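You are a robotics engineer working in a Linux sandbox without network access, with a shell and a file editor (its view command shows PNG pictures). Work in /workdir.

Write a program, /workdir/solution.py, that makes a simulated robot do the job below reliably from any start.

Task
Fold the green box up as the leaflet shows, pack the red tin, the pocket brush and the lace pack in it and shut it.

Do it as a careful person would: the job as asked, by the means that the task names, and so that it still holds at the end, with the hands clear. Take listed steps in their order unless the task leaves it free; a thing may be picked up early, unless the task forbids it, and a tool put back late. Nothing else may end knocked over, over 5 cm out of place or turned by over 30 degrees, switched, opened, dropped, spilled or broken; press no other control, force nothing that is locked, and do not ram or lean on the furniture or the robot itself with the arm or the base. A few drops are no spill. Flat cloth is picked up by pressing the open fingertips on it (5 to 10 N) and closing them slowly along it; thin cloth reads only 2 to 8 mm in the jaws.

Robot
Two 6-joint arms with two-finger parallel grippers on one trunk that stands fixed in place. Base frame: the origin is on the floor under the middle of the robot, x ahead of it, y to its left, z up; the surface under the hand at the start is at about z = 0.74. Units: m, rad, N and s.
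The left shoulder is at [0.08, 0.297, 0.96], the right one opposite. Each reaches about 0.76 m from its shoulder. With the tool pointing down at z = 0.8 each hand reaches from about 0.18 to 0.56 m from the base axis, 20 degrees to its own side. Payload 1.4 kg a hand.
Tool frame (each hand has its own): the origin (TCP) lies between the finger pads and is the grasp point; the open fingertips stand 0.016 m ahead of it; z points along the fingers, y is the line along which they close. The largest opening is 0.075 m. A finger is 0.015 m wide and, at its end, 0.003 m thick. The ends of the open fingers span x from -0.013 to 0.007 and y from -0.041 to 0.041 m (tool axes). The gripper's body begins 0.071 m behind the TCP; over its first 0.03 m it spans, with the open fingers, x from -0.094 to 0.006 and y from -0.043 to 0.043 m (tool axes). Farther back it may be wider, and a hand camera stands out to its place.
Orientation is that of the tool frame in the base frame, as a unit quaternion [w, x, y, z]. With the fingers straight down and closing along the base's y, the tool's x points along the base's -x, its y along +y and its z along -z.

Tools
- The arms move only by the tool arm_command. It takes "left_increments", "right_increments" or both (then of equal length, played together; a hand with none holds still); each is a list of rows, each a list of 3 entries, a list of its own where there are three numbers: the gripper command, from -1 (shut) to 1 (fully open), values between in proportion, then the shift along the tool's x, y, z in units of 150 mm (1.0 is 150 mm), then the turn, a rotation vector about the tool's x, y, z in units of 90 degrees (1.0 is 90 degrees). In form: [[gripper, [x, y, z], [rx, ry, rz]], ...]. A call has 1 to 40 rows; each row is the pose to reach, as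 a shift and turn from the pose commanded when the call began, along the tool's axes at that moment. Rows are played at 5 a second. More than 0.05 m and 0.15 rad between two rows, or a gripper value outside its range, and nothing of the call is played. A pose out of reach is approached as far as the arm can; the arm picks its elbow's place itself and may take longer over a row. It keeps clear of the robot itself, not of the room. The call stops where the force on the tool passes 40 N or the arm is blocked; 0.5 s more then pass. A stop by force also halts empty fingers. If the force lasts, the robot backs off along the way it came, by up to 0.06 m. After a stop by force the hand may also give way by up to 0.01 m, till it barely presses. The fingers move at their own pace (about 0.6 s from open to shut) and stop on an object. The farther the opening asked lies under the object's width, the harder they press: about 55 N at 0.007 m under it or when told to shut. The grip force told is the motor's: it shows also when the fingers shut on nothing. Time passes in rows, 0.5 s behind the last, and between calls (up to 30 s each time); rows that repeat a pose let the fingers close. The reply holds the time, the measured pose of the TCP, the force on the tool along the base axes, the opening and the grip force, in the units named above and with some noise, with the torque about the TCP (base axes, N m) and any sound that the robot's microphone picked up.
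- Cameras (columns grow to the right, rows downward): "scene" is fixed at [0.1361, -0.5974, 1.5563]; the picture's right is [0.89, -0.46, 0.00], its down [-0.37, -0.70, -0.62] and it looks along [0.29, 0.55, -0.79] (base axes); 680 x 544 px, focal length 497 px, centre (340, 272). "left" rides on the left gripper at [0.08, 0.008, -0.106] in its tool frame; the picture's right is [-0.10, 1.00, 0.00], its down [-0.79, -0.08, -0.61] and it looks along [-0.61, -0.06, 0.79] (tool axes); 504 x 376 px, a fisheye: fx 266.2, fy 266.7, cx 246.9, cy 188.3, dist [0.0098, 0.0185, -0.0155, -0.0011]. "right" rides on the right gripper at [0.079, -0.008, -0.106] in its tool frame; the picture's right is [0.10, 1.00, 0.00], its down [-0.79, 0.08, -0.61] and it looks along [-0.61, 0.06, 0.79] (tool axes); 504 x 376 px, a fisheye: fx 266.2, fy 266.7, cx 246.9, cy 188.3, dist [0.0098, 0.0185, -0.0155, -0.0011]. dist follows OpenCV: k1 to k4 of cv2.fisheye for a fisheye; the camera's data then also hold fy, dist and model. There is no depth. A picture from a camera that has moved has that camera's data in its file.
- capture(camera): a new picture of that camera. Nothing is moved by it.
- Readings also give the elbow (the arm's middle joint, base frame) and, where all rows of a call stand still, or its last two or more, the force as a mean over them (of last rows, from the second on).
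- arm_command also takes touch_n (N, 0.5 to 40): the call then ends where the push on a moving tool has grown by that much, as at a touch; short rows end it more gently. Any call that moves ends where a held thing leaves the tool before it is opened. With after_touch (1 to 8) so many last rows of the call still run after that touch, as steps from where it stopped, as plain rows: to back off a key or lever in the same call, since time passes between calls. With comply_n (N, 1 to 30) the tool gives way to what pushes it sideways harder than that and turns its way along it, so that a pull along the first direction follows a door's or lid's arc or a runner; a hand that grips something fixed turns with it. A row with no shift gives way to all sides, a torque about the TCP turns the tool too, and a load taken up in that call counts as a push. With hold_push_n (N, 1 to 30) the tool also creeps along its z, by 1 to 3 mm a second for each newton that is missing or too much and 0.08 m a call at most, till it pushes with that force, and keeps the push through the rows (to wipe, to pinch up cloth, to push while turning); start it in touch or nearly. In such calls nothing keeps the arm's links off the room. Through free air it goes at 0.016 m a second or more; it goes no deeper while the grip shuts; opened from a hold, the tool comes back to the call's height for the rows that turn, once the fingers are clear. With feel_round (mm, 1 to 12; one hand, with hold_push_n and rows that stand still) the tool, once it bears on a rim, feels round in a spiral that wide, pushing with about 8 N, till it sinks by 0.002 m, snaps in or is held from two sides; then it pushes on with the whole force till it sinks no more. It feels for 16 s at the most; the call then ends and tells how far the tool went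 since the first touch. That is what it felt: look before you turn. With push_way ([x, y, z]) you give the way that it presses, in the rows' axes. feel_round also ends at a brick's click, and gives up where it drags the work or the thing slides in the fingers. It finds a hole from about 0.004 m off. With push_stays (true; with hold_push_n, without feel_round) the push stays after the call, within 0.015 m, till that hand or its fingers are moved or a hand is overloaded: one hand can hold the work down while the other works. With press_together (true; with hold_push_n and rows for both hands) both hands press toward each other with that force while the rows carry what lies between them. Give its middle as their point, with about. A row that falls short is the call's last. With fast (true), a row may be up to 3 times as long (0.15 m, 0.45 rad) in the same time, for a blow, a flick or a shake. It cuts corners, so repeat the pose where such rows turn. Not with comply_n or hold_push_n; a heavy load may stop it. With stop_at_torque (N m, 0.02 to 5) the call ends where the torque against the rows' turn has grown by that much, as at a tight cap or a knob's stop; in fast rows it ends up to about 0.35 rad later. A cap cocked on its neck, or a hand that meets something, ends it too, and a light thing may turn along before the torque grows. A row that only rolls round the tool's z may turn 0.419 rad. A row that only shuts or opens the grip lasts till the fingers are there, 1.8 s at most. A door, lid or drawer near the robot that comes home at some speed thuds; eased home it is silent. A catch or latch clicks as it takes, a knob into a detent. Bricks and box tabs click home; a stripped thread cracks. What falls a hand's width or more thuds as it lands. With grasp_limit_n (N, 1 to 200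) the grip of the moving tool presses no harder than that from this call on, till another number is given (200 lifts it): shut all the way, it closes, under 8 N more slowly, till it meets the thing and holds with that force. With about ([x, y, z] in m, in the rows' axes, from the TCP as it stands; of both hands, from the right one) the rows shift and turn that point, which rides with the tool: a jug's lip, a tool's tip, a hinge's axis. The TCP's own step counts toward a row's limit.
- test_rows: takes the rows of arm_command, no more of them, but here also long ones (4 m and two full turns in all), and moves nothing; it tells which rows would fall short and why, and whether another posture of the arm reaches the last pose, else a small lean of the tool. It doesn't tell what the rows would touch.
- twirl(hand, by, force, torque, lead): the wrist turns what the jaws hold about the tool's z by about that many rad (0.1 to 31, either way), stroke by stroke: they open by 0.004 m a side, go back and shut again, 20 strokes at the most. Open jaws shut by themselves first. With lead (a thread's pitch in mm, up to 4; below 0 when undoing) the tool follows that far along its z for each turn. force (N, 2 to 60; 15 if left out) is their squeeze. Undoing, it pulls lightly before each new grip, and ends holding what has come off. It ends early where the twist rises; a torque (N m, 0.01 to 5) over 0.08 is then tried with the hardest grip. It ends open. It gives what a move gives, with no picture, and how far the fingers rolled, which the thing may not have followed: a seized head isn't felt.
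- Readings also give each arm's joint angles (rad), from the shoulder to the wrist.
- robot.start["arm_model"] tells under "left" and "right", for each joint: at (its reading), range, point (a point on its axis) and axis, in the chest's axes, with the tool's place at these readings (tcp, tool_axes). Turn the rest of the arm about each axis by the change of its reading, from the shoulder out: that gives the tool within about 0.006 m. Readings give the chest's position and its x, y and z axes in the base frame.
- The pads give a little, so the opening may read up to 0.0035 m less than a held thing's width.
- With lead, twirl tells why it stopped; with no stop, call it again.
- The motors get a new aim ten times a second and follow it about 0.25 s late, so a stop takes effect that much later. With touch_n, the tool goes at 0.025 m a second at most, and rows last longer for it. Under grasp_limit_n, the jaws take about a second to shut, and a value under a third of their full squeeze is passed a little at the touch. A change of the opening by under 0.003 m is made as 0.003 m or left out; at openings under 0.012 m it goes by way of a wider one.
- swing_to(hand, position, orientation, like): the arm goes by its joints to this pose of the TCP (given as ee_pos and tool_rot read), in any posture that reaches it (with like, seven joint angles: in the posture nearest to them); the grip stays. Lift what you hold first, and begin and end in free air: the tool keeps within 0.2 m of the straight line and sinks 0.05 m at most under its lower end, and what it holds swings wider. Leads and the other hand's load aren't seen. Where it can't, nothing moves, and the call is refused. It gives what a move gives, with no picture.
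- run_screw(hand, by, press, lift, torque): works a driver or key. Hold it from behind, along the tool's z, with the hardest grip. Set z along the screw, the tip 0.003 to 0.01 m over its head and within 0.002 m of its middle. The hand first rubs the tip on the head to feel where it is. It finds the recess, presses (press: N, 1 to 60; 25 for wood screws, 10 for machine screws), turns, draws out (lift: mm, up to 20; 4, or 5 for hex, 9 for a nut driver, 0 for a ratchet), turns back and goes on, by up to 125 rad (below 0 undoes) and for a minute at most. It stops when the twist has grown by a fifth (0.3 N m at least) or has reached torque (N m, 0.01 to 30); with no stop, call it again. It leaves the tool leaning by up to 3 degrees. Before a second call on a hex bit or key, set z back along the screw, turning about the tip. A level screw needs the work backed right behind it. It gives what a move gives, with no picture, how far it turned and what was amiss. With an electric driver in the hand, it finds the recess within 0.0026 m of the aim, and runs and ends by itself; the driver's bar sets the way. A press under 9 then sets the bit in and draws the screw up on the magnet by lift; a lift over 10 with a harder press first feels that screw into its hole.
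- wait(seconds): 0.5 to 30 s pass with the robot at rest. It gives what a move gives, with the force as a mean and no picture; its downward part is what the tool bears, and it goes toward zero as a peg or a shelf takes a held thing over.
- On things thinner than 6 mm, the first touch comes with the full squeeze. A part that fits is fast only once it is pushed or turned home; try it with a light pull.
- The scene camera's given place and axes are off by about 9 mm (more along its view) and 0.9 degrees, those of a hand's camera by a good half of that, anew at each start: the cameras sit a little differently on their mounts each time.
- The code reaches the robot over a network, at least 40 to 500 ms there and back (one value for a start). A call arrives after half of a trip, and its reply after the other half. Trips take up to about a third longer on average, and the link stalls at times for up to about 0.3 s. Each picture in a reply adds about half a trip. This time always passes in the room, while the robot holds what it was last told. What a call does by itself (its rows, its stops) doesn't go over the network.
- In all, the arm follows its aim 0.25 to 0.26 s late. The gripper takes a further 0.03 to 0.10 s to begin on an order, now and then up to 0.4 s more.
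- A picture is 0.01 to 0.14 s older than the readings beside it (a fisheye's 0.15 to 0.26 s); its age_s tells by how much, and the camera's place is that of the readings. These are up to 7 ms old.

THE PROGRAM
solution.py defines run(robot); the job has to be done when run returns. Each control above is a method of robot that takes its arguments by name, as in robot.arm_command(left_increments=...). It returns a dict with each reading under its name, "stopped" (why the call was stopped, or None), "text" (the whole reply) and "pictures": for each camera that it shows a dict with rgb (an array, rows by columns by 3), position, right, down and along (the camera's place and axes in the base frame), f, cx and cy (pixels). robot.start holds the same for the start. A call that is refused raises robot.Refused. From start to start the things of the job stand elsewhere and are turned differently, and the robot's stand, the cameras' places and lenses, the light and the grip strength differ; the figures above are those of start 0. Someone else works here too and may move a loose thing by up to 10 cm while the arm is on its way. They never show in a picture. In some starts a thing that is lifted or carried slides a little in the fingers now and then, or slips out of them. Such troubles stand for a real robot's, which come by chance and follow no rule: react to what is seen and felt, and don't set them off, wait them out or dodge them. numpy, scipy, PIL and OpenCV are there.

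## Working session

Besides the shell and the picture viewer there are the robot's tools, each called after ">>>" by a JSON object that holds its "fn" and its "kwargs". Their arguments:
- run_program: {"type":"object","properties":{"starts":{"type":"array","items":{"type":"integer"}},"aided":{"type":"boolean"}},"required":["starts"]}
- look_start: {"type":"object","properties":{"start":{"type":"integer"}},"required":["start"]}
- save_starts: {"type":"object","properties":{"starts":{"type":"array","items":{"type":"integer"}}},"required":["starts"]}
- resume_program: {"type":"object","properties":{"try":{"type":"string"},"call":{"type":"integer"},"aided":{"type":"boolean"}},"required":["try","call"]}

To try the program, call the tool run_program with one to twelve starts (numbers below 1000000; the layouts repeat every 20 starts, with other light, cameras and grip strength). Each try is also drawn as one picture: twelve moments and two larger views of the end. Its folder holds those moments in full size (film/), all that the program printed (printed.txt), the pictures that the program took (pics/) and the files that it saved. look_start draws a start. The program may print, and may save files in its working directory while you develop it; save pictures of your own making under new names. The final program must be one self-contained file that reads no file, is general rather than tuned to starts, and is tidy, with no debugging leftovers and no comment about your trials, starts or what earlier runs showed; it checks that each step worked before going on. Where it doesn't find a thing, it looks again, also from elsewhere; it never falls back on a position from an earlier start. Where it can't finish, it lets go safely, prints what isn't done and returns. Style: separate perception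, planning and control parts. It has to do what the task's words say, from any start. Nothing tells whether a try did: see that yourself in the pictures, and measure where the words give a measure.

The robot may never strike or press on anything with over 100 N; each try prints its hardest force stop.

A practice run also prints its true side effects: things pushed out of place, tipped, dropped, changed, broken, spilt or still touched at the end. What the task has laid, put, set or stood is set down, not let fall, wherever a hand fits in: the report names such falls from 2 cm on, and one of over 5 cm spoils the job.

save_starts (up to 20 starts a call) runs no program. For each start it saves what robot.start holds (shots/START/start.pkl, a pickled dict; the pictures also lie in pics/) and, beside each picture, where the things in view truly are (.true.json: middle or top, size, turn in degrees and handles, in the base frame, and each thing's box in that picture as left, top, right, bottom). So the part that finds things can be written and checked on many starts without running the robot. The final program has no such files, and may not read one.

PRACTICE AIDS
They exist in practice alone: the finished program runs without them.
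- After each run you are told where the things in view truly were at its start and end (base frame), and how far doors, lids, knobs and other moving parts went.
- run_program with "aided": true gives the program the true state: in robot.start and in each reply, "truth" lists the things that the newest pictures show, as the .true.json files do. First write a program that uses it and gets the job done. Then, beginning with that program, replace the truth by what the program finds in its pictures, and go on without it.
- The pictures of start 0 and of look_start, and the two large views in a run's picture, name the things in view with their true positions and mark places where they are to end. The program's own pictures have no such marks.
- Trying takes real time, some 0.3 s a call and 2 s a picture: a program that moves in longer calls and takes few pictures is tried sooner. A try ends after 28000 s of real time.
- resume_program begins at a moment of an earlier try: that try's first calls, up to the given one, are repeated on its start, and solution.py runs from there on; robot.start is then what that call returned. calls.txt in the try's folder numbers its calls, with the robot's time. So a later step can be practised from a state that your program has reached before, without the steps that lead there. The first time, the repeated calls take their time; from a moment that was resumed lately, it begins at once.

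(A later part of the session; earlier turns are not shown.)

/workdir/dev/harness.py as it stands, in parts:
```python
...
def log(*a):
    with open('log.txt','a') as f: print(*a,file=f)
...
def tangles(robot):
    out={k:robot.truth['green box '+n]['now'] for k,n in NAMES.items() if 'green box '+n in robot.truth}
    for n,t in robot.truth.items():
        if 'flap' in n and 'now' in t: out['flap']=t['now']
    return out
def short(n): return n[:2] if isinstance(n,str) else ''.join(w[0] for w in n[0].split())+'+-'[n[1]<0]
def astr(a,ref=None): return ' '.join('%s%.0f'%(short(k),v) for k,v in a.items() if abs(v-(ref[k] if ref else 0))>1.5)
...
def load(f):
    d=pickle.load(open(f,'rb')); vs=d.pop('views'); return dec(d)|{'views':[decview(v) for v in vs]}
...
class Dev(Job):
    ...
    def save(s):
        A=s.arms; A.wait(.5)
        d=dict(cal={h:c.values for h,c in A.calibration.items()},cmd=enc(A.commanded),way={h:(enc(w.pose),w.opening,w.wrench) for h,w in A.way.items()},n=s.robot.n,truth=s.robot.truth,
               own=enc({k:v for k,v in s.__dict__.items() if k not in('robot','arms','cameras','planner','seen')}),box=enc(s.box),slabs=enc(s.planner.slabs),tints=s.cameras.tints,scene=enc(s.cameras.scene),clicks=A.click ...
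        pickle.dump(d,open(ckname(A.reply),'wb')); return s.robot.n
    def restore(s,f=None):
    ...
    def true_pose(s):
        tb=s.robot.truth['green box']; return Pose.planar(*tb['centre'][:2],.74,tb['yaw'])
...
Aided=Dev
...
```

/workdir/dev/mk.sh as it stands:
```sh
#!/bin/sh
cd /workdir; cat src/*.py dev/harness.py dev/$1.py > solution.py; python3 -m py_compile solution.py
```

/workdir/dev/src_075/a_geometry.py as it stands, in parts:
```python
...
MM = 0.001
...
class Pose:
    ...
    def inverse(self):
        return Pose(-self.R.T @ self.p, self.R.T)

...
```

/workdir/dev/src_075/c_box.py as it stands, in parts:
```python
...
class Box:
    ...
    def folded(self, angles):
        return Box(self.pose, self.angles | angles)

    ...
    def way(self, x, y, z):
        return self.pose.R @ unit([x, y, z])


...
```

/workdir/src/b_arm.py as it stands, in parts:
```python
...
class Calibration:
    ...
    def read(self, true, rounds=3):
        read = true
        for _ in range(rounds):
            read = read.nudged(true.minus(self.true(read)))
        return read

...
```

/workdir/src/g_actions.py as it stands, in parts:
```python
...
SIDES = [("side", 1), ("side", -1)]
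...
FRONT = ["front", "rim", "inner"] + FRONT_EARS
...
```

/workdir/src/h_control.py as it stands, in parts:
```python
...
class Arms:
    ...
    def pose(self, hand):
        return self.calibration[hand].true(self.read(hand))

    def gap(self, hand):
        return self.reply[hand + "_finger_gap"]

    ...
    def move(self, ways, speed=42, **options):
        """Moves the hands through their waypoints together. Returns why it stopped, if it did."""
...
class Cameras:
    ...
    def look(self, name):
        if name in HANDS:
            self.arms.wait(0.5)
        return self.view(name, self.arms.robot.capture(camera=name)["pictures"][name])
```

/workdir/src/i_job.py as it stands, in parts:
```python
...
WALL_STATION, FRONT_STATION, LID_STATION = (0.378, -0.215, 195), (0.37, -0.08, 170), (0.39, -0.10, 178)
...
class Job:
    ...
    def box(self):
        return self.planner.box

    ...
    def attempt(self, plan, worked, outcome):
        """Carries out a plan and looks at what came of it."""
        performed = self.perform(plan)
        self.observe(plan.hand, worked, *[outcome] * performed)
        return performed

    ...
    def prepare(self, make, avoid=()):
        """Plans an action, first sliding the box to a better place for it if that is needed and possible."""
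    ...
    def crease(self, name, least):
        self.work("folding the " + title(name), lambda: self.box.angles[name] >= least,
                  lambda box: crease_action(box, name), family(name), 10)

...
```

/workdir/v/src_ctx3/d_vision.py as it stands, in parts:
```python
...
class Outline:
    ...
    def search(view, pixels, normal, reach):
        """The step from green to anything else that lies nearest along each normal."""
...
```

View /tmp/m.png

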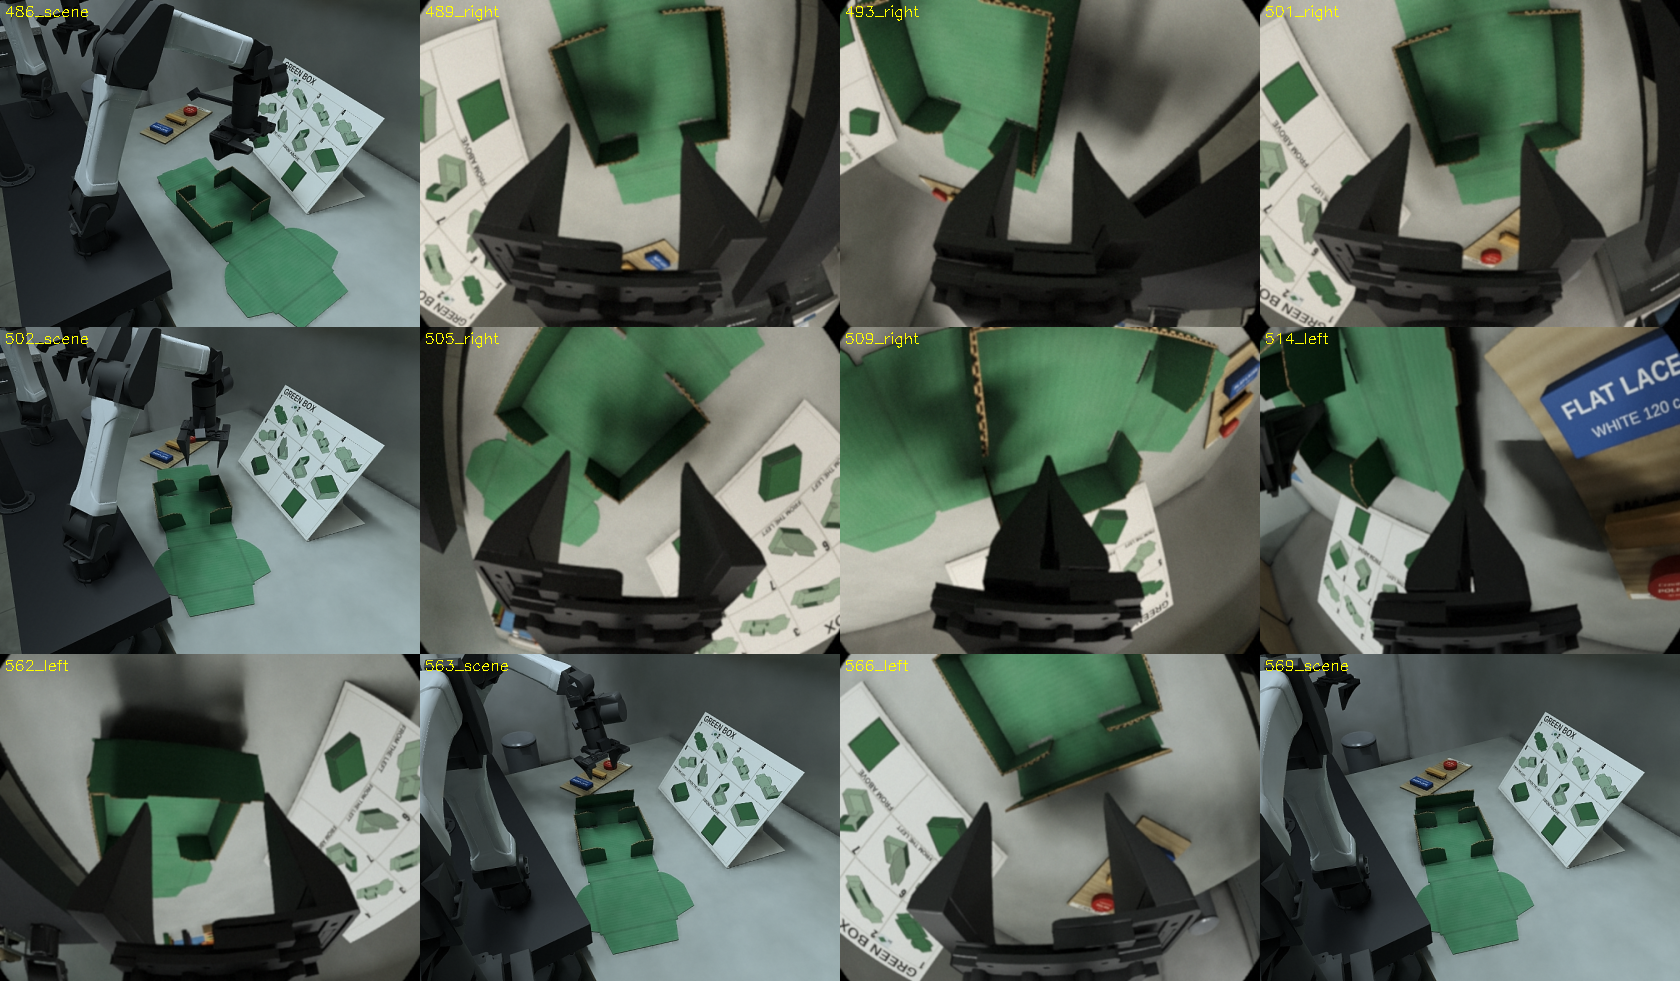

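```bash
cd /workdir && cat > dev/r6.py <<'E'
def spyroll(J):
    play=J.arms.play; move=J.arms.move; state={'on':None}
    perform=J.perform
    def pf(plan):
        state['on']=plan.hand if plan.action.name in('roll',) else None; state['n']=0; state['box']=J.box; state['t0']=J.true_pose()
        try: return perform(plan)
        finally: state['on']=None
    J.perform=pf
    def mv(ways,speed=42,**o):
        r=move(ways,speed,**o); h=state['on']
        if h and h in ways and speed<20:
            state['n']+=1
            J.cameras.look('scene'); A=J.arms; I=state['box'].crease('front').inverse(); t=tangles(J.robot)
            T=A.pose(h); W=A.way[h]; s=-np.sign((I.R@T.R[:,1])[0]); o_=np.array([-1,s*A.gap(h)*500,16])*MM
            d=state['t0'].inverse()@J.true_pose()
            print(state['n'],'tip',(I(T(o_))*1000)[[0,2]].round(),'lag',(I.R@(T(o_)-W.pose(o_))*1000)[[0,2]].round(),'g%.0f'%(A.gap(h)*1000),'e',(I.R@A.effort[h])[[0,2]].round(),*['%s%.0f'%(short(n),t[n]) for n in ['front','rim','inner']+SIDES],'box',(d.p[:2]*1000).round(),J.robot.truth['green box'].get('tilt',''))
        return r
    J.arms.move=mv
def run(robot):
    J=Aided(robot); J.restore(); spyroll(J); J.station=FRONT_STATION
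    plan=J.prepare(roll_action); J.attempt(plan,FRONT,J.box.folded(plan.outcome)); print('END',astr(tangles(J.robot)),J.arms.clicks)
E
sh dev/mk.sh r6; cat src/e_planning.py
```

```text
# =============================================================================
# Planning: waypoints, free space and ways through it
# =============================================================================

TIP, TIP_CORNERS = (0, 0, 16), (-5.5, 6.5)
DOWN = axes_zx(-UP, (-1, 0, 0))
HAND_CAMERA, SIGHT_LINE = np.array([0.08, 0.0, -0.106]), unit([-0.37, 0.0, 0.93])
TABLE_BEGINS = 0.25
ASIDE = {"left": Pose((0.22, 0.46, 0.99), turn(UP, 40) @ DOWN), "right": Pose((0.17, -0.53, 0.99), turn(UP, -55) @ DOWN)}


class Way:
    """A waypoint: a true tool pose, the opening, the wrench that the tool exerts and the folds that it has made there."""

    def __init__(self, pose, opening, wrench=None, folds=None):
        self.pose, self.opening, self.folds = pose, opening, folds
        self.wrench = np.zeros(6) if wrench is None else wrench

    def pushing(self, force, at=TIP):
        """The same waypoint with a force exerted at a point of the tool (mm)."""
        force = np.asarray(force, float)
        return Way(self.pose, self.opening, self.wrench + np.r_[force, cross(self.pose.R @ at * MM, force)], self.folds)

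    def folding(self, folds):
        return Way(self.pose, self.opening, self.wrench, folds)

    def moved(self, shift):
        return Way(shift @ self.pose, self.opening, (self.wrench.reshape(2, 3) @ shift.R.T).ravel(), self.folds)

    def backed(self, distance):
        """The waypoint some mm back along the fingers."""
        return Way(self.pose.shifted(-self.pose.R[:, 2] * distance * MM), self.opening, None, self.folds)

    def raised(self, height):
        return Way(self.pose.shifted(UP * height * MM), self.opening, None, self.folds)


def place(R, point, opening, at=TIP):
    """The waypoint that puts a point of the tool (mm) on a point of the room, with an opening in mm."""
    return Way(Pose(np.asarray(point) - R @ at * MM, R), opening * MM)


class Stroke:
    """Waypoints played at a speed in mm a row, and a pause after them.

    A firm stroke may use so many N to keep its path. From a carrying stroke on, the jaws stay shut until the next stroke.
    A stroke has failed unless it ends `within` so many mm of its goal; the hand then backs out by the `retreat`.
    """

    def __init__(self, ways, speed=10, hold=0.0, firm=0.0, within=np.inf, retreat=(), until_click=False, carrying=False,
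                 **options):
        self.ways, self.speed, self.hold, self.firm, self.within, self.retreat = ways, speed, hold, firm, within, retreat
        self.until_click, self.carrying, self.options = until_click, carrying, options

    def moved(self, shift):
        stroke = copy.copy(self)
        stroke.ways, stroke.retreat = ([way.moved(shift) for way in ways] for ways in (self.ways, self.retreat))
        return stroke


class Option:
    """One way to do something, whose strokes are worked out only when asked for."""

    def __init__(self, penalty, make, *arguments, pins=None, outcome=None):
        self.penalty, self.make, self.arguments, self.pins, self.outcome = penalty, make, arguments, pins, outcome

    def strokes(self):
        return self.make(*self.arguments)


class Pins:
    """Options for steadying the box with the other hand, `during` some strokes that bring it to `folds`."""

    def __init__(self, options, touched, folds=None, during=slice(None), need=9.0):
        self.options, self.touched, self.folds, self.during, self.need = options, touched, folds or {}, during, need


class Action:
    """All the options for one step, what the fingers may touch in it, and the folds that it should leave."""

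    def __init__(self, name, options, touched, outcome=None, hands=HANDS):
        self.name, self.options, self.touched, self.outcome, self.hands = name, options, touched, outcome or {}, hands


class Plan:
    """The chosen option, with the hand that does it and the other hand's pin."""

    def __init__(self, action, hand, option, pin, rating):
        self.action, self.hand, self.option, self.strokes, self.pin = action, hand, option, option.strokes, pin
        self.rating, self.worth, self.outcome = rating, rating - option.penalty, option.outcome or action.outcome


class Slab:
    """A cuboid to keep clear of."""

    def __init__(self, pose, size):
        self.pose, self.half = pose, np.array(size) / 2

    def distance(self, points):
        outside = abs((points - self.pose.p) @ self.pose.R) - self.half
        return np.linalg.norm(np.maximum(outside, 0), axis=-1) + np.minimum(outside.max(-1), 0)


ROBOT_PLATE = Slab(Pose((-0.025, 0, 0.775)), (0.35, 0.8, 0.2))
ROBOT_POST = Slab(Pose((0, 0, 1.3)), (0.08, 0.08, 0.8))


def other(hand):
    return HANDS[1 - HANDS.index(hand)]


def nearer_hand(point):
    return min(HANDS, key=lambda hand: np.linalg.norm(point - ARM_BASE[hand]))


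def parking(hand, eye):
    """A pose at the robot's side in which an arm hides little of the table from a camera."""
    rays = np.array([unit(spot - eye) for spot in grid((0.25, 0.56), (-0.45, 0.2), 0.03, TABLE_Z).reshape(-1, 3)])
    poses = {more: Pose.hinge(ARM_BASE[hand], UP * math.copysign(math.radians(more), ARM_BASE[hand][1])) @ ASIDE[hand]
             for more in (0, 15, 30, 45)}

    def cost(more):
        centres, radii = arm_balls(hand, poses[more], MAX_GAP)
        hidden = np.linalg.norm(np.cross(centres - eye, rays[:, None]), axis=-1) < radii + 0.015
        return hidden.any(1).mean() + more / 300

    return poses[min(poses, key=cost)]


class Planner:
    """Judges and finds moves among the box, the other things on the table and the robot itself."""

    def __init__(self, arms):
        self.arms, self.slabs = arms, {}
        self.box, self.frames = None, []

    def set_box(self, box, *or_else):
        """Sets the box to plan for, and other states that it may be in and that are to be kept clear of too."""
        self.box, self.frames = box, [named for state in (box, *or_else) for named in state.frames().items()]

    def clearance(self, hand, way, touched=None):
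        """The least gap to things in the room; the fingers may meet the table and what is `touched`."""
        centres, radii = arm_balls(hand, way.pose, way.opening)
        skip = 0 if touched is None else FINGER_COUNT
        gaps = centres[:, 2] - TABLE_Z
        gaps[:skip] = np.inf
        for name, frame in self.box.folded(way.folds).frames().items() if way.folds else self.frames:
            local = (centres - frame.p) @ frame.R
            gap = np.hypot(np.maximum(PANELS[name].beyond(local[:, :2]), 0), local[:, 2]) - CARD / 2
            if skip and (name in touched or frame.R[2, 2] > 0.995 and frame.p[2] < TABLE_Z + 2 * CARD):
                gap[:skip] = np.inf
            gaps = np.minimum(gaps, gap)
        for name, slab in self.slabs.items():
            first = skip if skip and name in touched else 0
            gaps[first:] = np.minimum(gaps[first:], slab.distance(centres[first:]))
        return float((gaps - radii).min())

    def self_clearance(self, hand, command, opening, partner):
        """What is left of the gap that the robot keeps between a commanded hand and the rest of itself."""
        centres, radii = arm_balls(hand, command, opening)
        gaps = np.minimum(ROBOT_PLATE.distance(centres), ROBOT_POST.distance(centres)) - 0.01
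        gaps[-4:] = np.inf
        gaps[:-11] = np.minimum(gaps[:-11], np.linalg.norm(centres[:-11, None] - centres[-5:], axis=-1).min(1) - 0.06)
        if partner is not None:
            others, sizes = partner
            gaps = np.minimum(gaps, (np.linalg.norm(centres[:, None] - others, axis=-1) - sizes).min(1) - 0.015)
        return float((gaps - radii).min())

    def balls(self, hand, *ways):
        """The balls of an arm as the other arm has to keep clear of them, both where it is and where it is told to be."""
        poses = [(way.pose, way) for way in ways if way.wrench.any()] + [(self.arms.command(hand, way), way) for way in ways]
        centres, radii = map(np.array, zip(*[arm_balls(hand, pose, way.opening) for pose, way in poses]))
        radii[:, WRIST_BALLS] += 0.016
        return centres.reshape(-1, 3), radii.ravel()

    def rate(self, hand, strokes, touched=(), partner=None, floor=-np.inf, shift=None):
        """How comfortable a move is: 1 is ample, below 0 cannot be done. `partner` is the other arm's balls."""
        ways = [way for stroke in strokes for way in stroke.ways]
        ways = [stroke.ways[-1] for stroke in strokes][::-1] + ways[::max(1, len(ways) // 8)]
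        rating, rolls, commands = 1.0, [], []
        for k, way in enumerate(ways):
            ways[k] = way.moved(shift) if shift else way
            if Posture(hand, ways[k].pose).margin < -0.25:
                return -1.0
            commands.append(self.arms.command(hand, ways[k], 1))
            posture = Posture(hand, commands[-1])
            rolls.append(posture.joints[5])
            rating = min(rating, (posture.margin - 0.03) / 0.25)
            if rating <= floor:
                return rating
        if np.abs(np.diff(rolls[len(strokes):])).max(initial=0) > 2.0:
            return -1.0
        for way, command in zip(ways, commands):
            for pose in (command, way.pose) if partner else (command,):
                rating = min(rating, self.self_clearance(hand, pose, way.opening, partner) / 0.012)
            rating = min(rating, self.clearance(hand, way, touched) / 0.012) if rating > floor else rating
            if rating <= floor:
                break
        return rating

    def with_box(self, box):
        planner = copy.copy(self)
        planner.set_box(box)
        return planner

    def plan(self, action, least=0.0, pose=None, enough=np.inf):
        """The best way to do an action, or None; with `pose`, as if the box stood there."""
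        planner, shift = self, None
        if pose:
            planner, shift = self.with_box(Box(pose, self.box.angles)), pose @ self.box.pose.inverse()
        best, worth = None, -np.inf
        for option in sorted(action.options, key=lambda option: option.penalty):
            for hand in action.hands:
                floor = max(worth + option.penalty, least)
                if floor >= 1 or best and best.rating >= enough:
                    return best
                rating, pin = planner.rate(hand, option.strokes, action.touched, None, floor, shift), None
                if rating > floor and option.pins:
                    steady, pin = planner.beside(hand, option, floor, shift)
                    rating = min(rating, steady) if pin else rating - option.pins.need
                if rating > floor:
                    best, worth = Plan(action, hand, option, pin, rating), rating - option.penalty
        return best

    def beside(self, hand, option, floor, shift):
        """The best pin for the other hand that stays clear of a move, with its rating."""
        pins = option.pins
        ways = [way for stroke in option.strokes[pins.during] for way in stroke.ways]
        ways = ways[::max(1, len(ways) // 5)] + [stroke.ways[-1] for stroke in option.strokes[pins.during]]
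        partner = self.balls(hand, *[way.moved(shift) if shift else way for way in ways])
        planner, best, worth = self.with_box(self.box.folded(pins.folds)), (0.0, None), -np.inf
        for pin in sorted(pins.options, key=lambda option: option.penalty):
            if max(worth + pin.penalty, floor) >= 1:
                break
            least = max(worth + pin.penalty, floor)
            rating = planner.rate(other(hand), pin.strokes[1:2], pins.touched, partner, least, shift)
            if rating > least and self.rate(other(hand), pin.strokes[:1], pins.touched, None, 0.1, shift) > 0.1:
                best, worth = (rating, pin.strokes), rating - pin.penalty
        return best

    def elbow_room(self, pose):
        """The least gap between the card and what else stands about, were the box at a pose."""
        frames = Box(pose, self.box.angles).frames()
        points = np.vstack([frame(EDGES[name][0][::3]) for name, frame in frames.items()])
        return min(slab.distance(points).min() for slab in [ROBOT_PLATE, *self.slabs.values()])

    def places(self, station):
        """Places on the table to which the box can slide freely, those nearest to a station first."""
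        def remoteness(place):
            return np.linalg.norm(place * [0.0015, 0.001, 0.003])

        here = self.box.pose
        on_lid = self.box.angles["front"] > 60 and self.box.angles["back"] < 10
        corners = np.array([[x, y, 0] for x in (-88, 88) for y in (-82, 240 if on_lid else 82)]) * MM
        wanted = min(0.008, self.elbow_room(here) - 0.003)
        changes = np.array(list(itertools.product(range(-45, 76, 15), range(-400, 401, 20), range(-40, 41, 8))), float)
        for dx, dy, yaw in sorted(changes, key=remoteness):
            pose = station.nudged(np.array([dx * MM, dy * MM, 0, 0, 0, math.radians(yaw)]))
            if (-0.38 < pose.p[1] < 0.3 and pose(corners)[:, 0].min() > TABLE_BEGINS and self.elbow_room(pose) > 0.01
                    and all(self.elbow_room(here.towards(pose, share)) > wanted for share in (0.2, 0.4, 0.6, 0.8))):
                yield pose

    def viewpoint(self, hand, target, bearing, lean=0.0, pitch=0.0, distance=0.29):
        """A waypoint from which a hand's camera, facing a bearing, sees a point clear of the fingers; or None."""
        heading = bearing_of(target - ARM_BASE[hand])
        for farther, more in itertools.product((0, 0.06, 0.12), (0, 8, 16, 24, 36, 48)):
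            R = (turn(UP, heading) @ turn((1, 0, 0), lean) @ turn((0, 1, 0), -pitch - more)
                 @ turn(UP, np.clip(wrap(bearing - heading), -100, 100)) @ DOWN)
            way = Way(Pose(target - R @ (HAND_CAMERA + (distance + farther) * SIGHT_LINE), R), MAX_GAP)
            if self.rate(hand, [Stroke([way])], floor=0.6) > 0.6 and self.clearance(hand, way) > 0.03:
                return way
        return None

    def lifted(self, hand, way, height):
        """A reachable waypoint about `height` above another."""
        inward = unit((ARM_BASE[hand] - way.pose.p) * [1, 1, 0])
        for pull in np.arange(0, 0.2, 0.02):
            pose = way.pose.shifted(UP * height + inward * pull)
            if Posture(hand, self.arms.calibration[hand].read(pose, 1)).margin > 0.05:
                return Way(pose, way.opening)
        return way

    def sweep(self, hand, start, goal):
        """Waypoints along which the joints turn evenly."""
        arm = self.arms.calibration[hand]
        first, last = (Posture(hand, arm.read(way.pose)).joints for way in (start, goal))
        count = math.ceil(max(np.max(abs(last - first) * [1.6, 1.6, 1.3, 1, 1, 1]) / 0.115, 1))
        return [Way(arm.true(forward(hand, first + (last - first) * share)),
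                    start.opening + (goal.opening - start.opening) * share)
                for share in np.arange(1, count) / count] + [goal]

    def transit(self, hand, goal, margin=0.015):
        """A free way from where a hand is to a waypoint, lifted as high as that takes."""
        start = Way(self.arms.way[hand].pose, self.arms.way[hand].opening)
        partner = self.balls(other(hand), self.arms.way[other(hand)])

        def room(way):
            return min(self.clearance(hand, way),
                       self.self_clearance(hand, self.arms.command(hand, way, 1), way.opening, partner) + 0.01)

        wanted = min(margin, room(start) - 0.002, room(goal) - 0.002)
        best = (-np.inf, None)
        for level in (None, 0.86, 0.9, 0.95, 1.0, 1.06):
            stops = [start, goal]
            if level:
                stops[1:1] = [self.lifted(hand, way, level - way.pose.p[2]) for way in stops if way.pose.p[2] < level]
            path = [way for a, b in zip(stops, stops[1:]) for way in self.sweep(hand, a, b)]
            gap = min(map(room, path))
            if gap >= wanted:
                return path
            best = max(best, (gap, path), key=lambda found: found[0])
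        return best[1]
```

>>> {"fn": "resume_program", "kwargs": {"try": "078_start142", "call": 463, "aided": true}}

```text
start 142: the program crashed; ended at 1137 s after 108 calls; force stops 0; side effects: none; picture: runs/079_start142/film.png
truly, at the start (base frame, m): green box middle [0.414, -0.163, 0.741], turned 143.0 degrees; red tin middle [0.558, 0.245, 0.757], turned 114.0 degrees; green box inside top [0.413, -0.164, 0.743], turned 143.0 degrees; pocket brush middle [0.48, 0.21, 0.758], turned 114.0 degrees; lace pack middle [0.407, 0.178, 0.756], turned 114.0 degrees; green box right side middle [0.318, -0.09, 0.741], turned to -0.0 degrees (shut 90.0, open 0.0); green box right back ear middle [0.253, -0.175, 0.741], turned to 0.0 degrees (shut 90.0, open 0.0); green box right front ear middle [0.384, -0.004, 0.741], turned to -0.0 degrees (shut 90.0, open 0.0); green box back wall middle [0.347, -0.251, 0.741], turned to -0.0 degrees (shut 90.0, open 0.0); green box front wall middle [0.481, -0.075, 0.741], turned to -0.0 degrees (shut 90.0, open 0.0); green box right lid wing middle [0.194, -0.271, 0.741], turned to 0.0 degrees (shut 90.0, open 0.0); green box wall top middle [0.501, -0.049, 0.741], turned to -0.0 degrees (shut 90.0, open 0.0); green box inner wall middle [0.52, -0.024, 0.741], turned to -0.0 degrees (shut 90.0, open 0.0); green box lid middle [0.283, -0.335, 0.741], turned to 0.0 degrees (shut 90.0, open 0.0); green box left side middle [0.51, -0.236, 0.741], turned to 0.0 degrees (shut 90.0, open 0.0); green box left back ear middle [0.444, -0.322, 0.741], turned to 0.0 degrees (shut 90.0, open 0.0)
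truly, at the end (base frame, m): green box middle [0.364, -0.145, 0.742], turned 163.0 degrees; red tin middle [0.558, 0.245, 0.757], turned 114.0 degrees; green box inside top [0.364, -0.147, 0.743], turned 163.0 degrees; pocket brush middle [0.48, 0.21, 0.758], turned 114.0 degrees; lace pack middle [0.407, 0.178, 0.756], turned 114.0 degrees; green box inner wall middle [0.396, -0.04, 0.821], turned to 31.0 degrees (shut 90.0, open 0.0); green box wall top middle [0.398, -0.032, 0.791], turned to 25.8 degrees (shut 90.0, open 0.0); green box left front ear middle [0.447, -0.088, 0.771], turned to 89.0 degrees (shut 90.0, open 0.0); green box front wall middle [0.393, -0.05, 0.765], turned to 52.1 degrees (shut 90.0, open 0.0); green box right front ear middle [0.324, -0.051, 0.773], turned to 88.8 degrees (shut 90.0, open 0.0); green box left side middle [0.452, -0.172, 0.771], turned to 88.5 degrees (shut 90.0, open 0.0); green box right side middle [0.274, -0.117, 0.771], turned to 84.0 degrees (shut 90.0, open 0.0); green box left back ear middle [0.401, -0.239, 0.771], turned to 88.8 degrees (shut 90.0, open 0.0); green box right back ear middle [0.278, -0.202, 0.773], turned to 87.7 degrees (shut 90.0, open 0.0); green box back wall middle [0.332, -0.251, 0.741], turned to -0.0 degrees (shut 90.0, open 0.0); leaflet middle [0.695, -0.193, 0.873], turned -99.0 degrees
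truly, parts that move: green box right side turns from 90 (shut) to 0 (open) degrees: -0 at the start, -0 to 157.2 on the way, 84 at the end; green box right back ear turns from 90 (shut) to 0 (open) degrees: 0 at the start, -60.6 to 149.8 on the way, 87.7 at the end; green box right front ear turns from 90 (shut) to 0 (open) degrees: -0 at the start, -60.3 to 150.8 on the way, 88.8 at the end; green box back wall turns from 90 (shut) to 0 (open) degrees: -0 at the start, -1.5 to 0.1 on the way, -0 at the end; green box front wall turns from 90 (shut) to 0 (open) degrees: -0 at the start, -1.7 to 91.3 on the way, 52.1 at the end; green box right lid wing turns from 90 (shut) to 0 (open) degrees: 0 at the start, 0 to 0.2 on the way, 0.2 at the end; green box wall top turns from 90 (shut) to 0 (open) degrees: -0 at the start, -4.1 to 49.6 on the way, 25.8 at the end; green box inner wall turns from 90 (shut) to 0 (open) degrees: -0 at the start, -0 to 58.3 on the way, 31 at the end
9 tip [-13.  69.] lag [16. 23.] g32 e [-4. -9.] fr91 ri24 in47 s+78 s-89 box [-2. -3.] 0
30 tip [-14.  68.] lag [18. 27.] g34 e [-4. -9.] fr91 ri26 in51 s+78 s-89 box [-3. -2.] 0
31 tip [-14.  67.] lag [21. 32.] g36 e [-4. -9.] fr91 ri28 in55 s+79 s-89 box [-3. -2.] 0
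32 tip [-15.  66.] lag [20. 33.] g36 e [-4. -9.] fr91 ri30 in58 s+79 s-89 box [-3. -2.] 0
33 tip [-15.  66.] lag [19. 35.] g36 e [-3. -9.] fr91 ri32 in58 s+80 s-89 box [-3. -2.] 0
34 tip [-15.  65.] lag [19. 37.] g36 e [-3. -9.] fr91 ri33 in58 s+80 s-88 box [-3. -2.] 0
35 tip [-15.  65.] lag [18. 39.] g36 e [-3. -9.] fr91 ri35 in57 s+80 s-88 box [-3. -2.] 0
36 tip [-15.  64.] lag [15. 40.] g32 e [-3. -9.] fr91 ri37 in57 s+81 s-88 box [-3. -2.] 0
37 tip [-15.  64.] lag [14. 41.] g32 e [ -3. -10.] fr91 ri38 in57 s+81 s-88 box [-3. -2.] 0
38 tip [-15.  63.] lag [10. 42.] g28 e [ -2. -10.] fr91 ri41 in56 s+82 s-88 box [-3. -2.] 0
39 tip [-15.  63.] lag [ 9. 43.] g28 e [ -2. -10.] fr91 ri43 in55 s+82 s-88 box [-3. -2.] 0
40 tip [-15.  62.] lag [ 6. 43.] g23 e [ -2. -10.] fr91 ri45 in54 s+83 s-88 box [-3. -2.] 0
41 tip [-23. 124.] lag [ 4. -6.] g43 e [ -2. -10.] fr52 ri26 in31 s+84 s-88 box [ 2. 28.] 0
Traceback (most recent call last):
  File "solution.py", line 2506, in run
    plan=J.prepare(roll_action); J.attempt(plan,FRONT,J.box.folded(plan.outcome)); print('END',astr(tangles(J.robot)),J.arms.clicks)
                                 ~~~~~~~~~^^^^^^^^^^^^^^^^^^^^^^^^^^^^^^^^^^^^^^^
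  File "solution.py", line 2129, in attempt
    self.observe(plan.hand, worked, *[outcome] * performed)
    ~~~~~~~~~~~~^^^^^^^^^^^^^^^^^^^^^^^^^^^^^^^^^^^^^^^^^^^
  File "solution.py", line 2461, in observe
    log('%d t%.0f o%d %s: %s%s | v%d %.2f at %s d %s %.1f%s'%(s.save(),s.arms.reply['time_s'],s.count,s.tag,astr(s.box.angles,old.angles),err and ' TRUE '+err,len(LAST['views']),F.matched/F.expected,pstr(s.box.pose),np.round(d.p[:2]*1000).astype(int),d.yaw(),' TILT %s'%tb['tilt'] if tb.get('tilt',0)>1 else '')); s.tag=''
                                                              ~~~~~~^^
  File "solution.py", line 2431, in save
    pickle.dump(d,open(ckname(A.reply),'wb')); return s.robot.n
    ~~~~~~~~~~~^^^^^^^^^^^^^^^^^^^^^^^^^^^^^^
AttributeError: Can't get local object 'spyroll.<locals>.pf'
```

```bash
cd /workdir && head -30 runs/079_start142/printed.txt; sed -i "s/not in('robot','arms','cameras','planner','seen')/not in('robot','arms','cameras','planner','seen','perform')/" dev/harness.py
```

```text
nearest ck /workdir/ck/1006.5_0.220_0.466_0.989_0.400_-0.095_0.920.pkl
1 tip [130.   4.] lag [0. 2.] g0 e [0. 0.] fr0 ri-1 in20 s+75 s-89 box [-2. -3.] 0
2 tip [119.   4.] lag [0. 2.] g0 e [0. 0.] fr0 ri-1 in20 s+75 s-89 box [-2. -3.] 0
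3 tip [112.  19.] lag [ 3. -8.] g0 e [-0. -1.] fr4 ri2 in24 s+75 s-89 box [-2. -3.] 0
4 tip [98. 47.] lag [ 4. -4.] g0 e [-0.  1.] fr12 ri6 in32 s+75 s-89 box [-2. -3.] 0
5 tip [78. 68.] lag [ 4. -3.] g0 e [-1.  2.] fr22 ri9 in38 s+75 s-89 box [-2. -3.] 0
6 tip [59. 83.] lag [3. 0.] g0 e [-1.  2.] fr36 ri10 in39 s+75 s-89 box [-2. -3.] 0
7 tip [38. 94.] lag [-1.  3.] g0 e [-2.  2.] fr50 ri10 in39 s+75 s-89 box [-2. -3.] 0
8 tip [ 18. 101.] lag [-3.  5.] g0 e [-2.  1.] fr64 ri9 in37 s+75 s-89 box [-2. -3.] 0
9 tip [  7. 102.] lag [-1.  4.] g0 e [-1.  0.] fr71 ri8 in35 s+75 s-89 box [-2. -3.] 0
10 tip [ -6. 102.] lag [-0.  4.] g0 e [-2. -0.] fr79 ri7 in34 s+75 s-89 box [-2. -3.] 0
11 tip [-22.  99.] lag [-2.  3.] g0 e [-2. -1.] fr89 ri7 in34 s+75 s-89 box [-2. -3.] 0
12 tip [93. 32.] lag [-0.  3.] g0 e [-2. -2.] fr48 ri1 in23 s+75 s-89 box [-2. -3.] 0
13 tip [81. 31.] lag [0. 3.] g0 e [0. 0.] fr48 ri1 in23 s+75 s-89 box [-2. -3.] 0
14 tip [66. 37.] lag [ 1. -6.] g0 e [-0. -1.] fr48 ri1 in23 s+75 s-89 box [-2. -3.] 0
15 tip [49. 54.] lag [1. 0.] g10 e [0. 1.] fr50 ri1 in23 s+75 s-89 box [-2. -3.] 0
16 tip [40. 60.] lag [ 3. -2.] g16 e [-0.  0.] fr59 ri1 in23 s+75 s-89 box [-2. -3.] 0
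17 tip [27. 66.] lag [ 2. -1.] g19 e [-0.  1.] fr70 ri1 in23 s+75 s-89 box [-2. -3.] 0
18 tip [15. 69.] lag [ 1. -1.] g22 e [-1.  1.] fr80 ri1 in23 s+75 s-89 box [-2. -3.] 0
19 tip [ 1. 76.] lag [1. 5.] g28 e [-1.  1.] fr90 ri1 in23 s+75 s-89 box [-2. -3.] 0
20 tip [-1. 75.] lag [3. 5.] g28 e [-1. -0.] fr90 ri4 in25 s+75 s-89 box [-2. -3.] 0
21 tip [-2. 75.] lag [4. 6.] g28 e [-2. -2.] fr90 ri5 in26 s+75 s-89 box [-2. -3.] 0
22 tip [-4. 74.] lag [4. 7.] g27 e [-3. -3.] fr91 ri8 in30 s+75 s-89 box [-2. -3.] 0
23 tip [-6. 73.] lag [4. 8.] g27 e [-4. -5.] fr91 ri11 in35 s+76 s-89 box [-2. -3.] 0
24 tip [-9. 73.] lag [ 4. 10.] g27 e [-5. -7.] fr91 ri13 in39 s+76 s-89 box [-2. -3.] 0
25 tip [-9. 72.] lag [ 3. 12.] g24 e [-6. -9.] fr91 ri14 in41 s+76 s-89 box [-2. -3.] 0
26 tip [-11.  71.] lag [ 3. 13.] g23 e [ -6. -12.] fr91 ri17 in44 s+76 s-89 box [-2. -3.] 0
27 tip [-11.  70.] lag [ 3. 12.] g23 e [ -7. -13.] fr91 ri19 in45 s+77 s-89 box [-2. -3.] 0
28 tip [-13.  69.] lag [11. 18.] g28 e [ -7. -13.] fr91 ri22 in47 s+77 s-89 box [-2. -3.] 0
29 tip [-13.  69.] lag [16. 23.] g32 e [-4. -9.] fr91 ri24 in47 s+78 s-89 box [-2. -3.] 0
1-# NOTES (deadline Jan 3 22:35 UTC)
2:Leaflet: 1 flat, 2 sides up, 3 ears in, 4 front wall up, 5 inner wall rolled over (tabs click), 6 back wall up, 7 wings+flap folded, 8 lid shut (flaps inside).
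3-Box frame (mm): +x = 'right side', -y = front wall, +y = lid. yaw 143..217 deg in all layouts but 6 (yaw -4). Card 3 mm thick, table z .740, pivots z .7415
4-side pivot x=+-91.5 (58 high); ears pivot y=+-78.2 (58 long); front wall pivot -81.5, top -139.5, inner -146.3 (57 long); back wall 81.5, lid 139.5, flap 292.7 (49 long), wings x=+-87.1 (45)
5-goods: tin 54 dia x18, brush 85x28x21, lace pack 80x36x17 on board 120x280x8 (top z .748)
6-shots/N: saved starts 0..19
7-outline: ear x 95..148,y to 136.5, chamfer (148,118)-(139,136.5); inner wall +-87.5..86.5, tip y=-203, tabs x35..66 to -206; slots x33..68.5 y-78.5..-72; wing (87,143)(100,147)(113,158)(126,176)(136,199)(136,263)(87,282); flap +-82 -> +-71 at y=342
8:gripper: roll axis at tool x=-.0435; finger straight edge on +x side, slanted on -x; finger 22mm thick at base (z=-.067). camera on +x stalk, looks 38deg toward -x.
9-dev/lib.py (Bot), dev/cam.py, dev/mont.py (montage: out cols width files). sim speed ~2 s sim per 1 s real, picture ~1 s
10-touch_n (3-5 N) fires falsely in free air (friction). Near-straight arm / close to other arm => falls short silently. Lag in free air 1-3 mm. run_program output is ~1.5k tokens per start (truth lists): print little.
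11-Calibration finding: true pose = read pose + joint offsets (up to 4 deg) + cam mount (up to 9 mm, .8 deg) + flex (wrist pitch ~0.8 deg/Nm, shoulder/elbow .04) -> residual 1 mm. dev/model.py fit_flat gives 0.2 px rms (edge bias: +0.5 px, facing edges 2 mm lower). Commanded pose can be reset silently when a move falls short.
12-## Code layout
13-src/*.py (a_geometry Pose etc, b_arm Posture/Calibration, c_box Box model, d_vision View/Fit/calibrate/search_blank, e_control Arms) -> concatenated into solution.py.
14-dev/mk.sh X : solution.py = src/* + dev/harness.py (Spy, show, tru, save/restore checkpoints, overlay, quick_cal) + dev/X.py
--
```

```bash
cd /workdir && cat > dev/q1.py <<'E'
import glob,pickle,re
for r in sorted(glob.glob('runs/06[3-9]*')+glob.glob('runs/07[0-8]*')):
    try: L=open(r+'/log.txt').read().split('\n')
    except: continue
    rolls=[i for i,l in enumerate(L) if ' roll ' in l and ' o' in l]
    if not rolls: continue
    prev=[l for l in L[:rolls[0]] if re.search(r' o\d+ ',l)]
    if not prev: continue
    d=pickle.load(open(r+'/obs%03d.pkl'%int(re.search(r' o(\d+) ',prev[-1])[1]),'rb'))
    S=[('side',1),('side',-1),('front ear',1),('front ear',-1),'inner']
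    dr=[int(re.search(r'#(\d+)',l)[1])//30 for l in L if ' drag ' in l]
    print(r[5:],' '.join('%.0f/%.0f'%(d['true'][s],d['fit'][2][s]) for s in S),'rolls',len(rolls),'drags',''.join(map(str,dr)),[re.search(r'd \[.*\]',L[i])[0] for i in rolls][:2])
E
python3 dev/q1.py
```

```text
065_start20 92/92 90/91 89/89 89/90 22/22 rolls 1 drags 023333000 ['d [-1 -6]']
065_start21 91/91 89/89 89/90 89/90 15/16 rolls 2 drags 033300 ['d [-4 -2]', 'd [  0 -12]']
065_start30 92/92 89/89 89/90 89/90 16/16 rolls 2 drags 0003300 ['d [ 0 -1]', 'd [ 0 -9]']
065_start33 92/92 90/91 89/90 89/89 16/15 rolls 1 drags 133330 ['d [  2 -14]']
065_start34 92/92 91/91 88/89 89/89 17/17 rolls 1 drags 000333000220 ['d [ 2 -6]']
065_start37 91/91 90/90 90/90 89/89 16/17 rolls 1 drags 003330 ['d [-2 -7]']
065_start38 90/89 89/89 89/90 89/90 17/16 rolls 3 drags 10033330200 ['d [ 1 -1]', 'd [ 1 -2]']
069_start22 90/90 89/89 89/90 89/90 17/18 rolls 1 drags 0300300 ['d [ 0 -7]']
069_start23 92/92 90/91 89/90 89/90 15/14 rolls 1 drags 13330000 ['d [  2 -10]']
069_start24 89/89 89/89 89/89 89/89 15/15 rolls 1 drags 13033300 ['d [  2 -14]']
069_start25 92/92 90/90 89/90 89/90 16/16 rolls 1 drags 1233300 ['d [  1 -11]']
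069_start27 90/89 89/89 88/89 89/89 16/17 rolls 1 drags 0033303 ['d [ 1 -6]']
069_start28 90/90 89/89 89/90 89/90 15/15 rolls 1 drags 0200300 ['d [-1 -9]']
069_start29 91/91 91/92 89/90 89/90 20/20 rolls 2 drags 00000333200 ['d [-2  0]', 'd [ 2 -9]']
069_start32 92/92 90/91 89/90 89/90 21/22 rolls 1 drags 0233330000 ['d [  0 -10]']
069_start35 92/92 89/88 89/90 89/90 17/19 rolls 1 drags 0333330 ['d [ 2 -6]']
069_start36 88/88 90/90 89/90 89/90 15/14 rolls 1 drags 033300 ['d [  1 -11]']
069_start39 91/92 88/88 89/89 88/88 16/14 rolls 1 drags 00303300 ['d [ 0 -2]']
069_start51 92/92 90/90 89/90 89/90 14/15 rolls 2 drags 0033333300 ['d [0 9]', 'd [  1 -13]']
078_start142 75/87 89/90 88/89 89/89 20/19 rolls 1 drags 0333332 ['d [ 7 23]']
078_start143 90/90 90/91 89/90 88/89 23/22 rolls 1 drags 1023333000 ['d [ 2 -1]']
078_start144 92/92 90/91 89/89 89/89 17/16 rolls 1 drags 13333300 ['d [ 3 -9]']
078_start150 92/92 90/90 88/89 89/90 23/23 rolls 1 drags 000333300 ['d [ 1 -8]']
078_start57 92/92 90/90 89/90 89/90 15/15 rolls 1 drags 00333300 ['d [ 0 -6]']
078_start58 92/93 90/91 88/88 89/89 19/17 rolls 1 drags 10033300 ['d [ 0 -6]']
```

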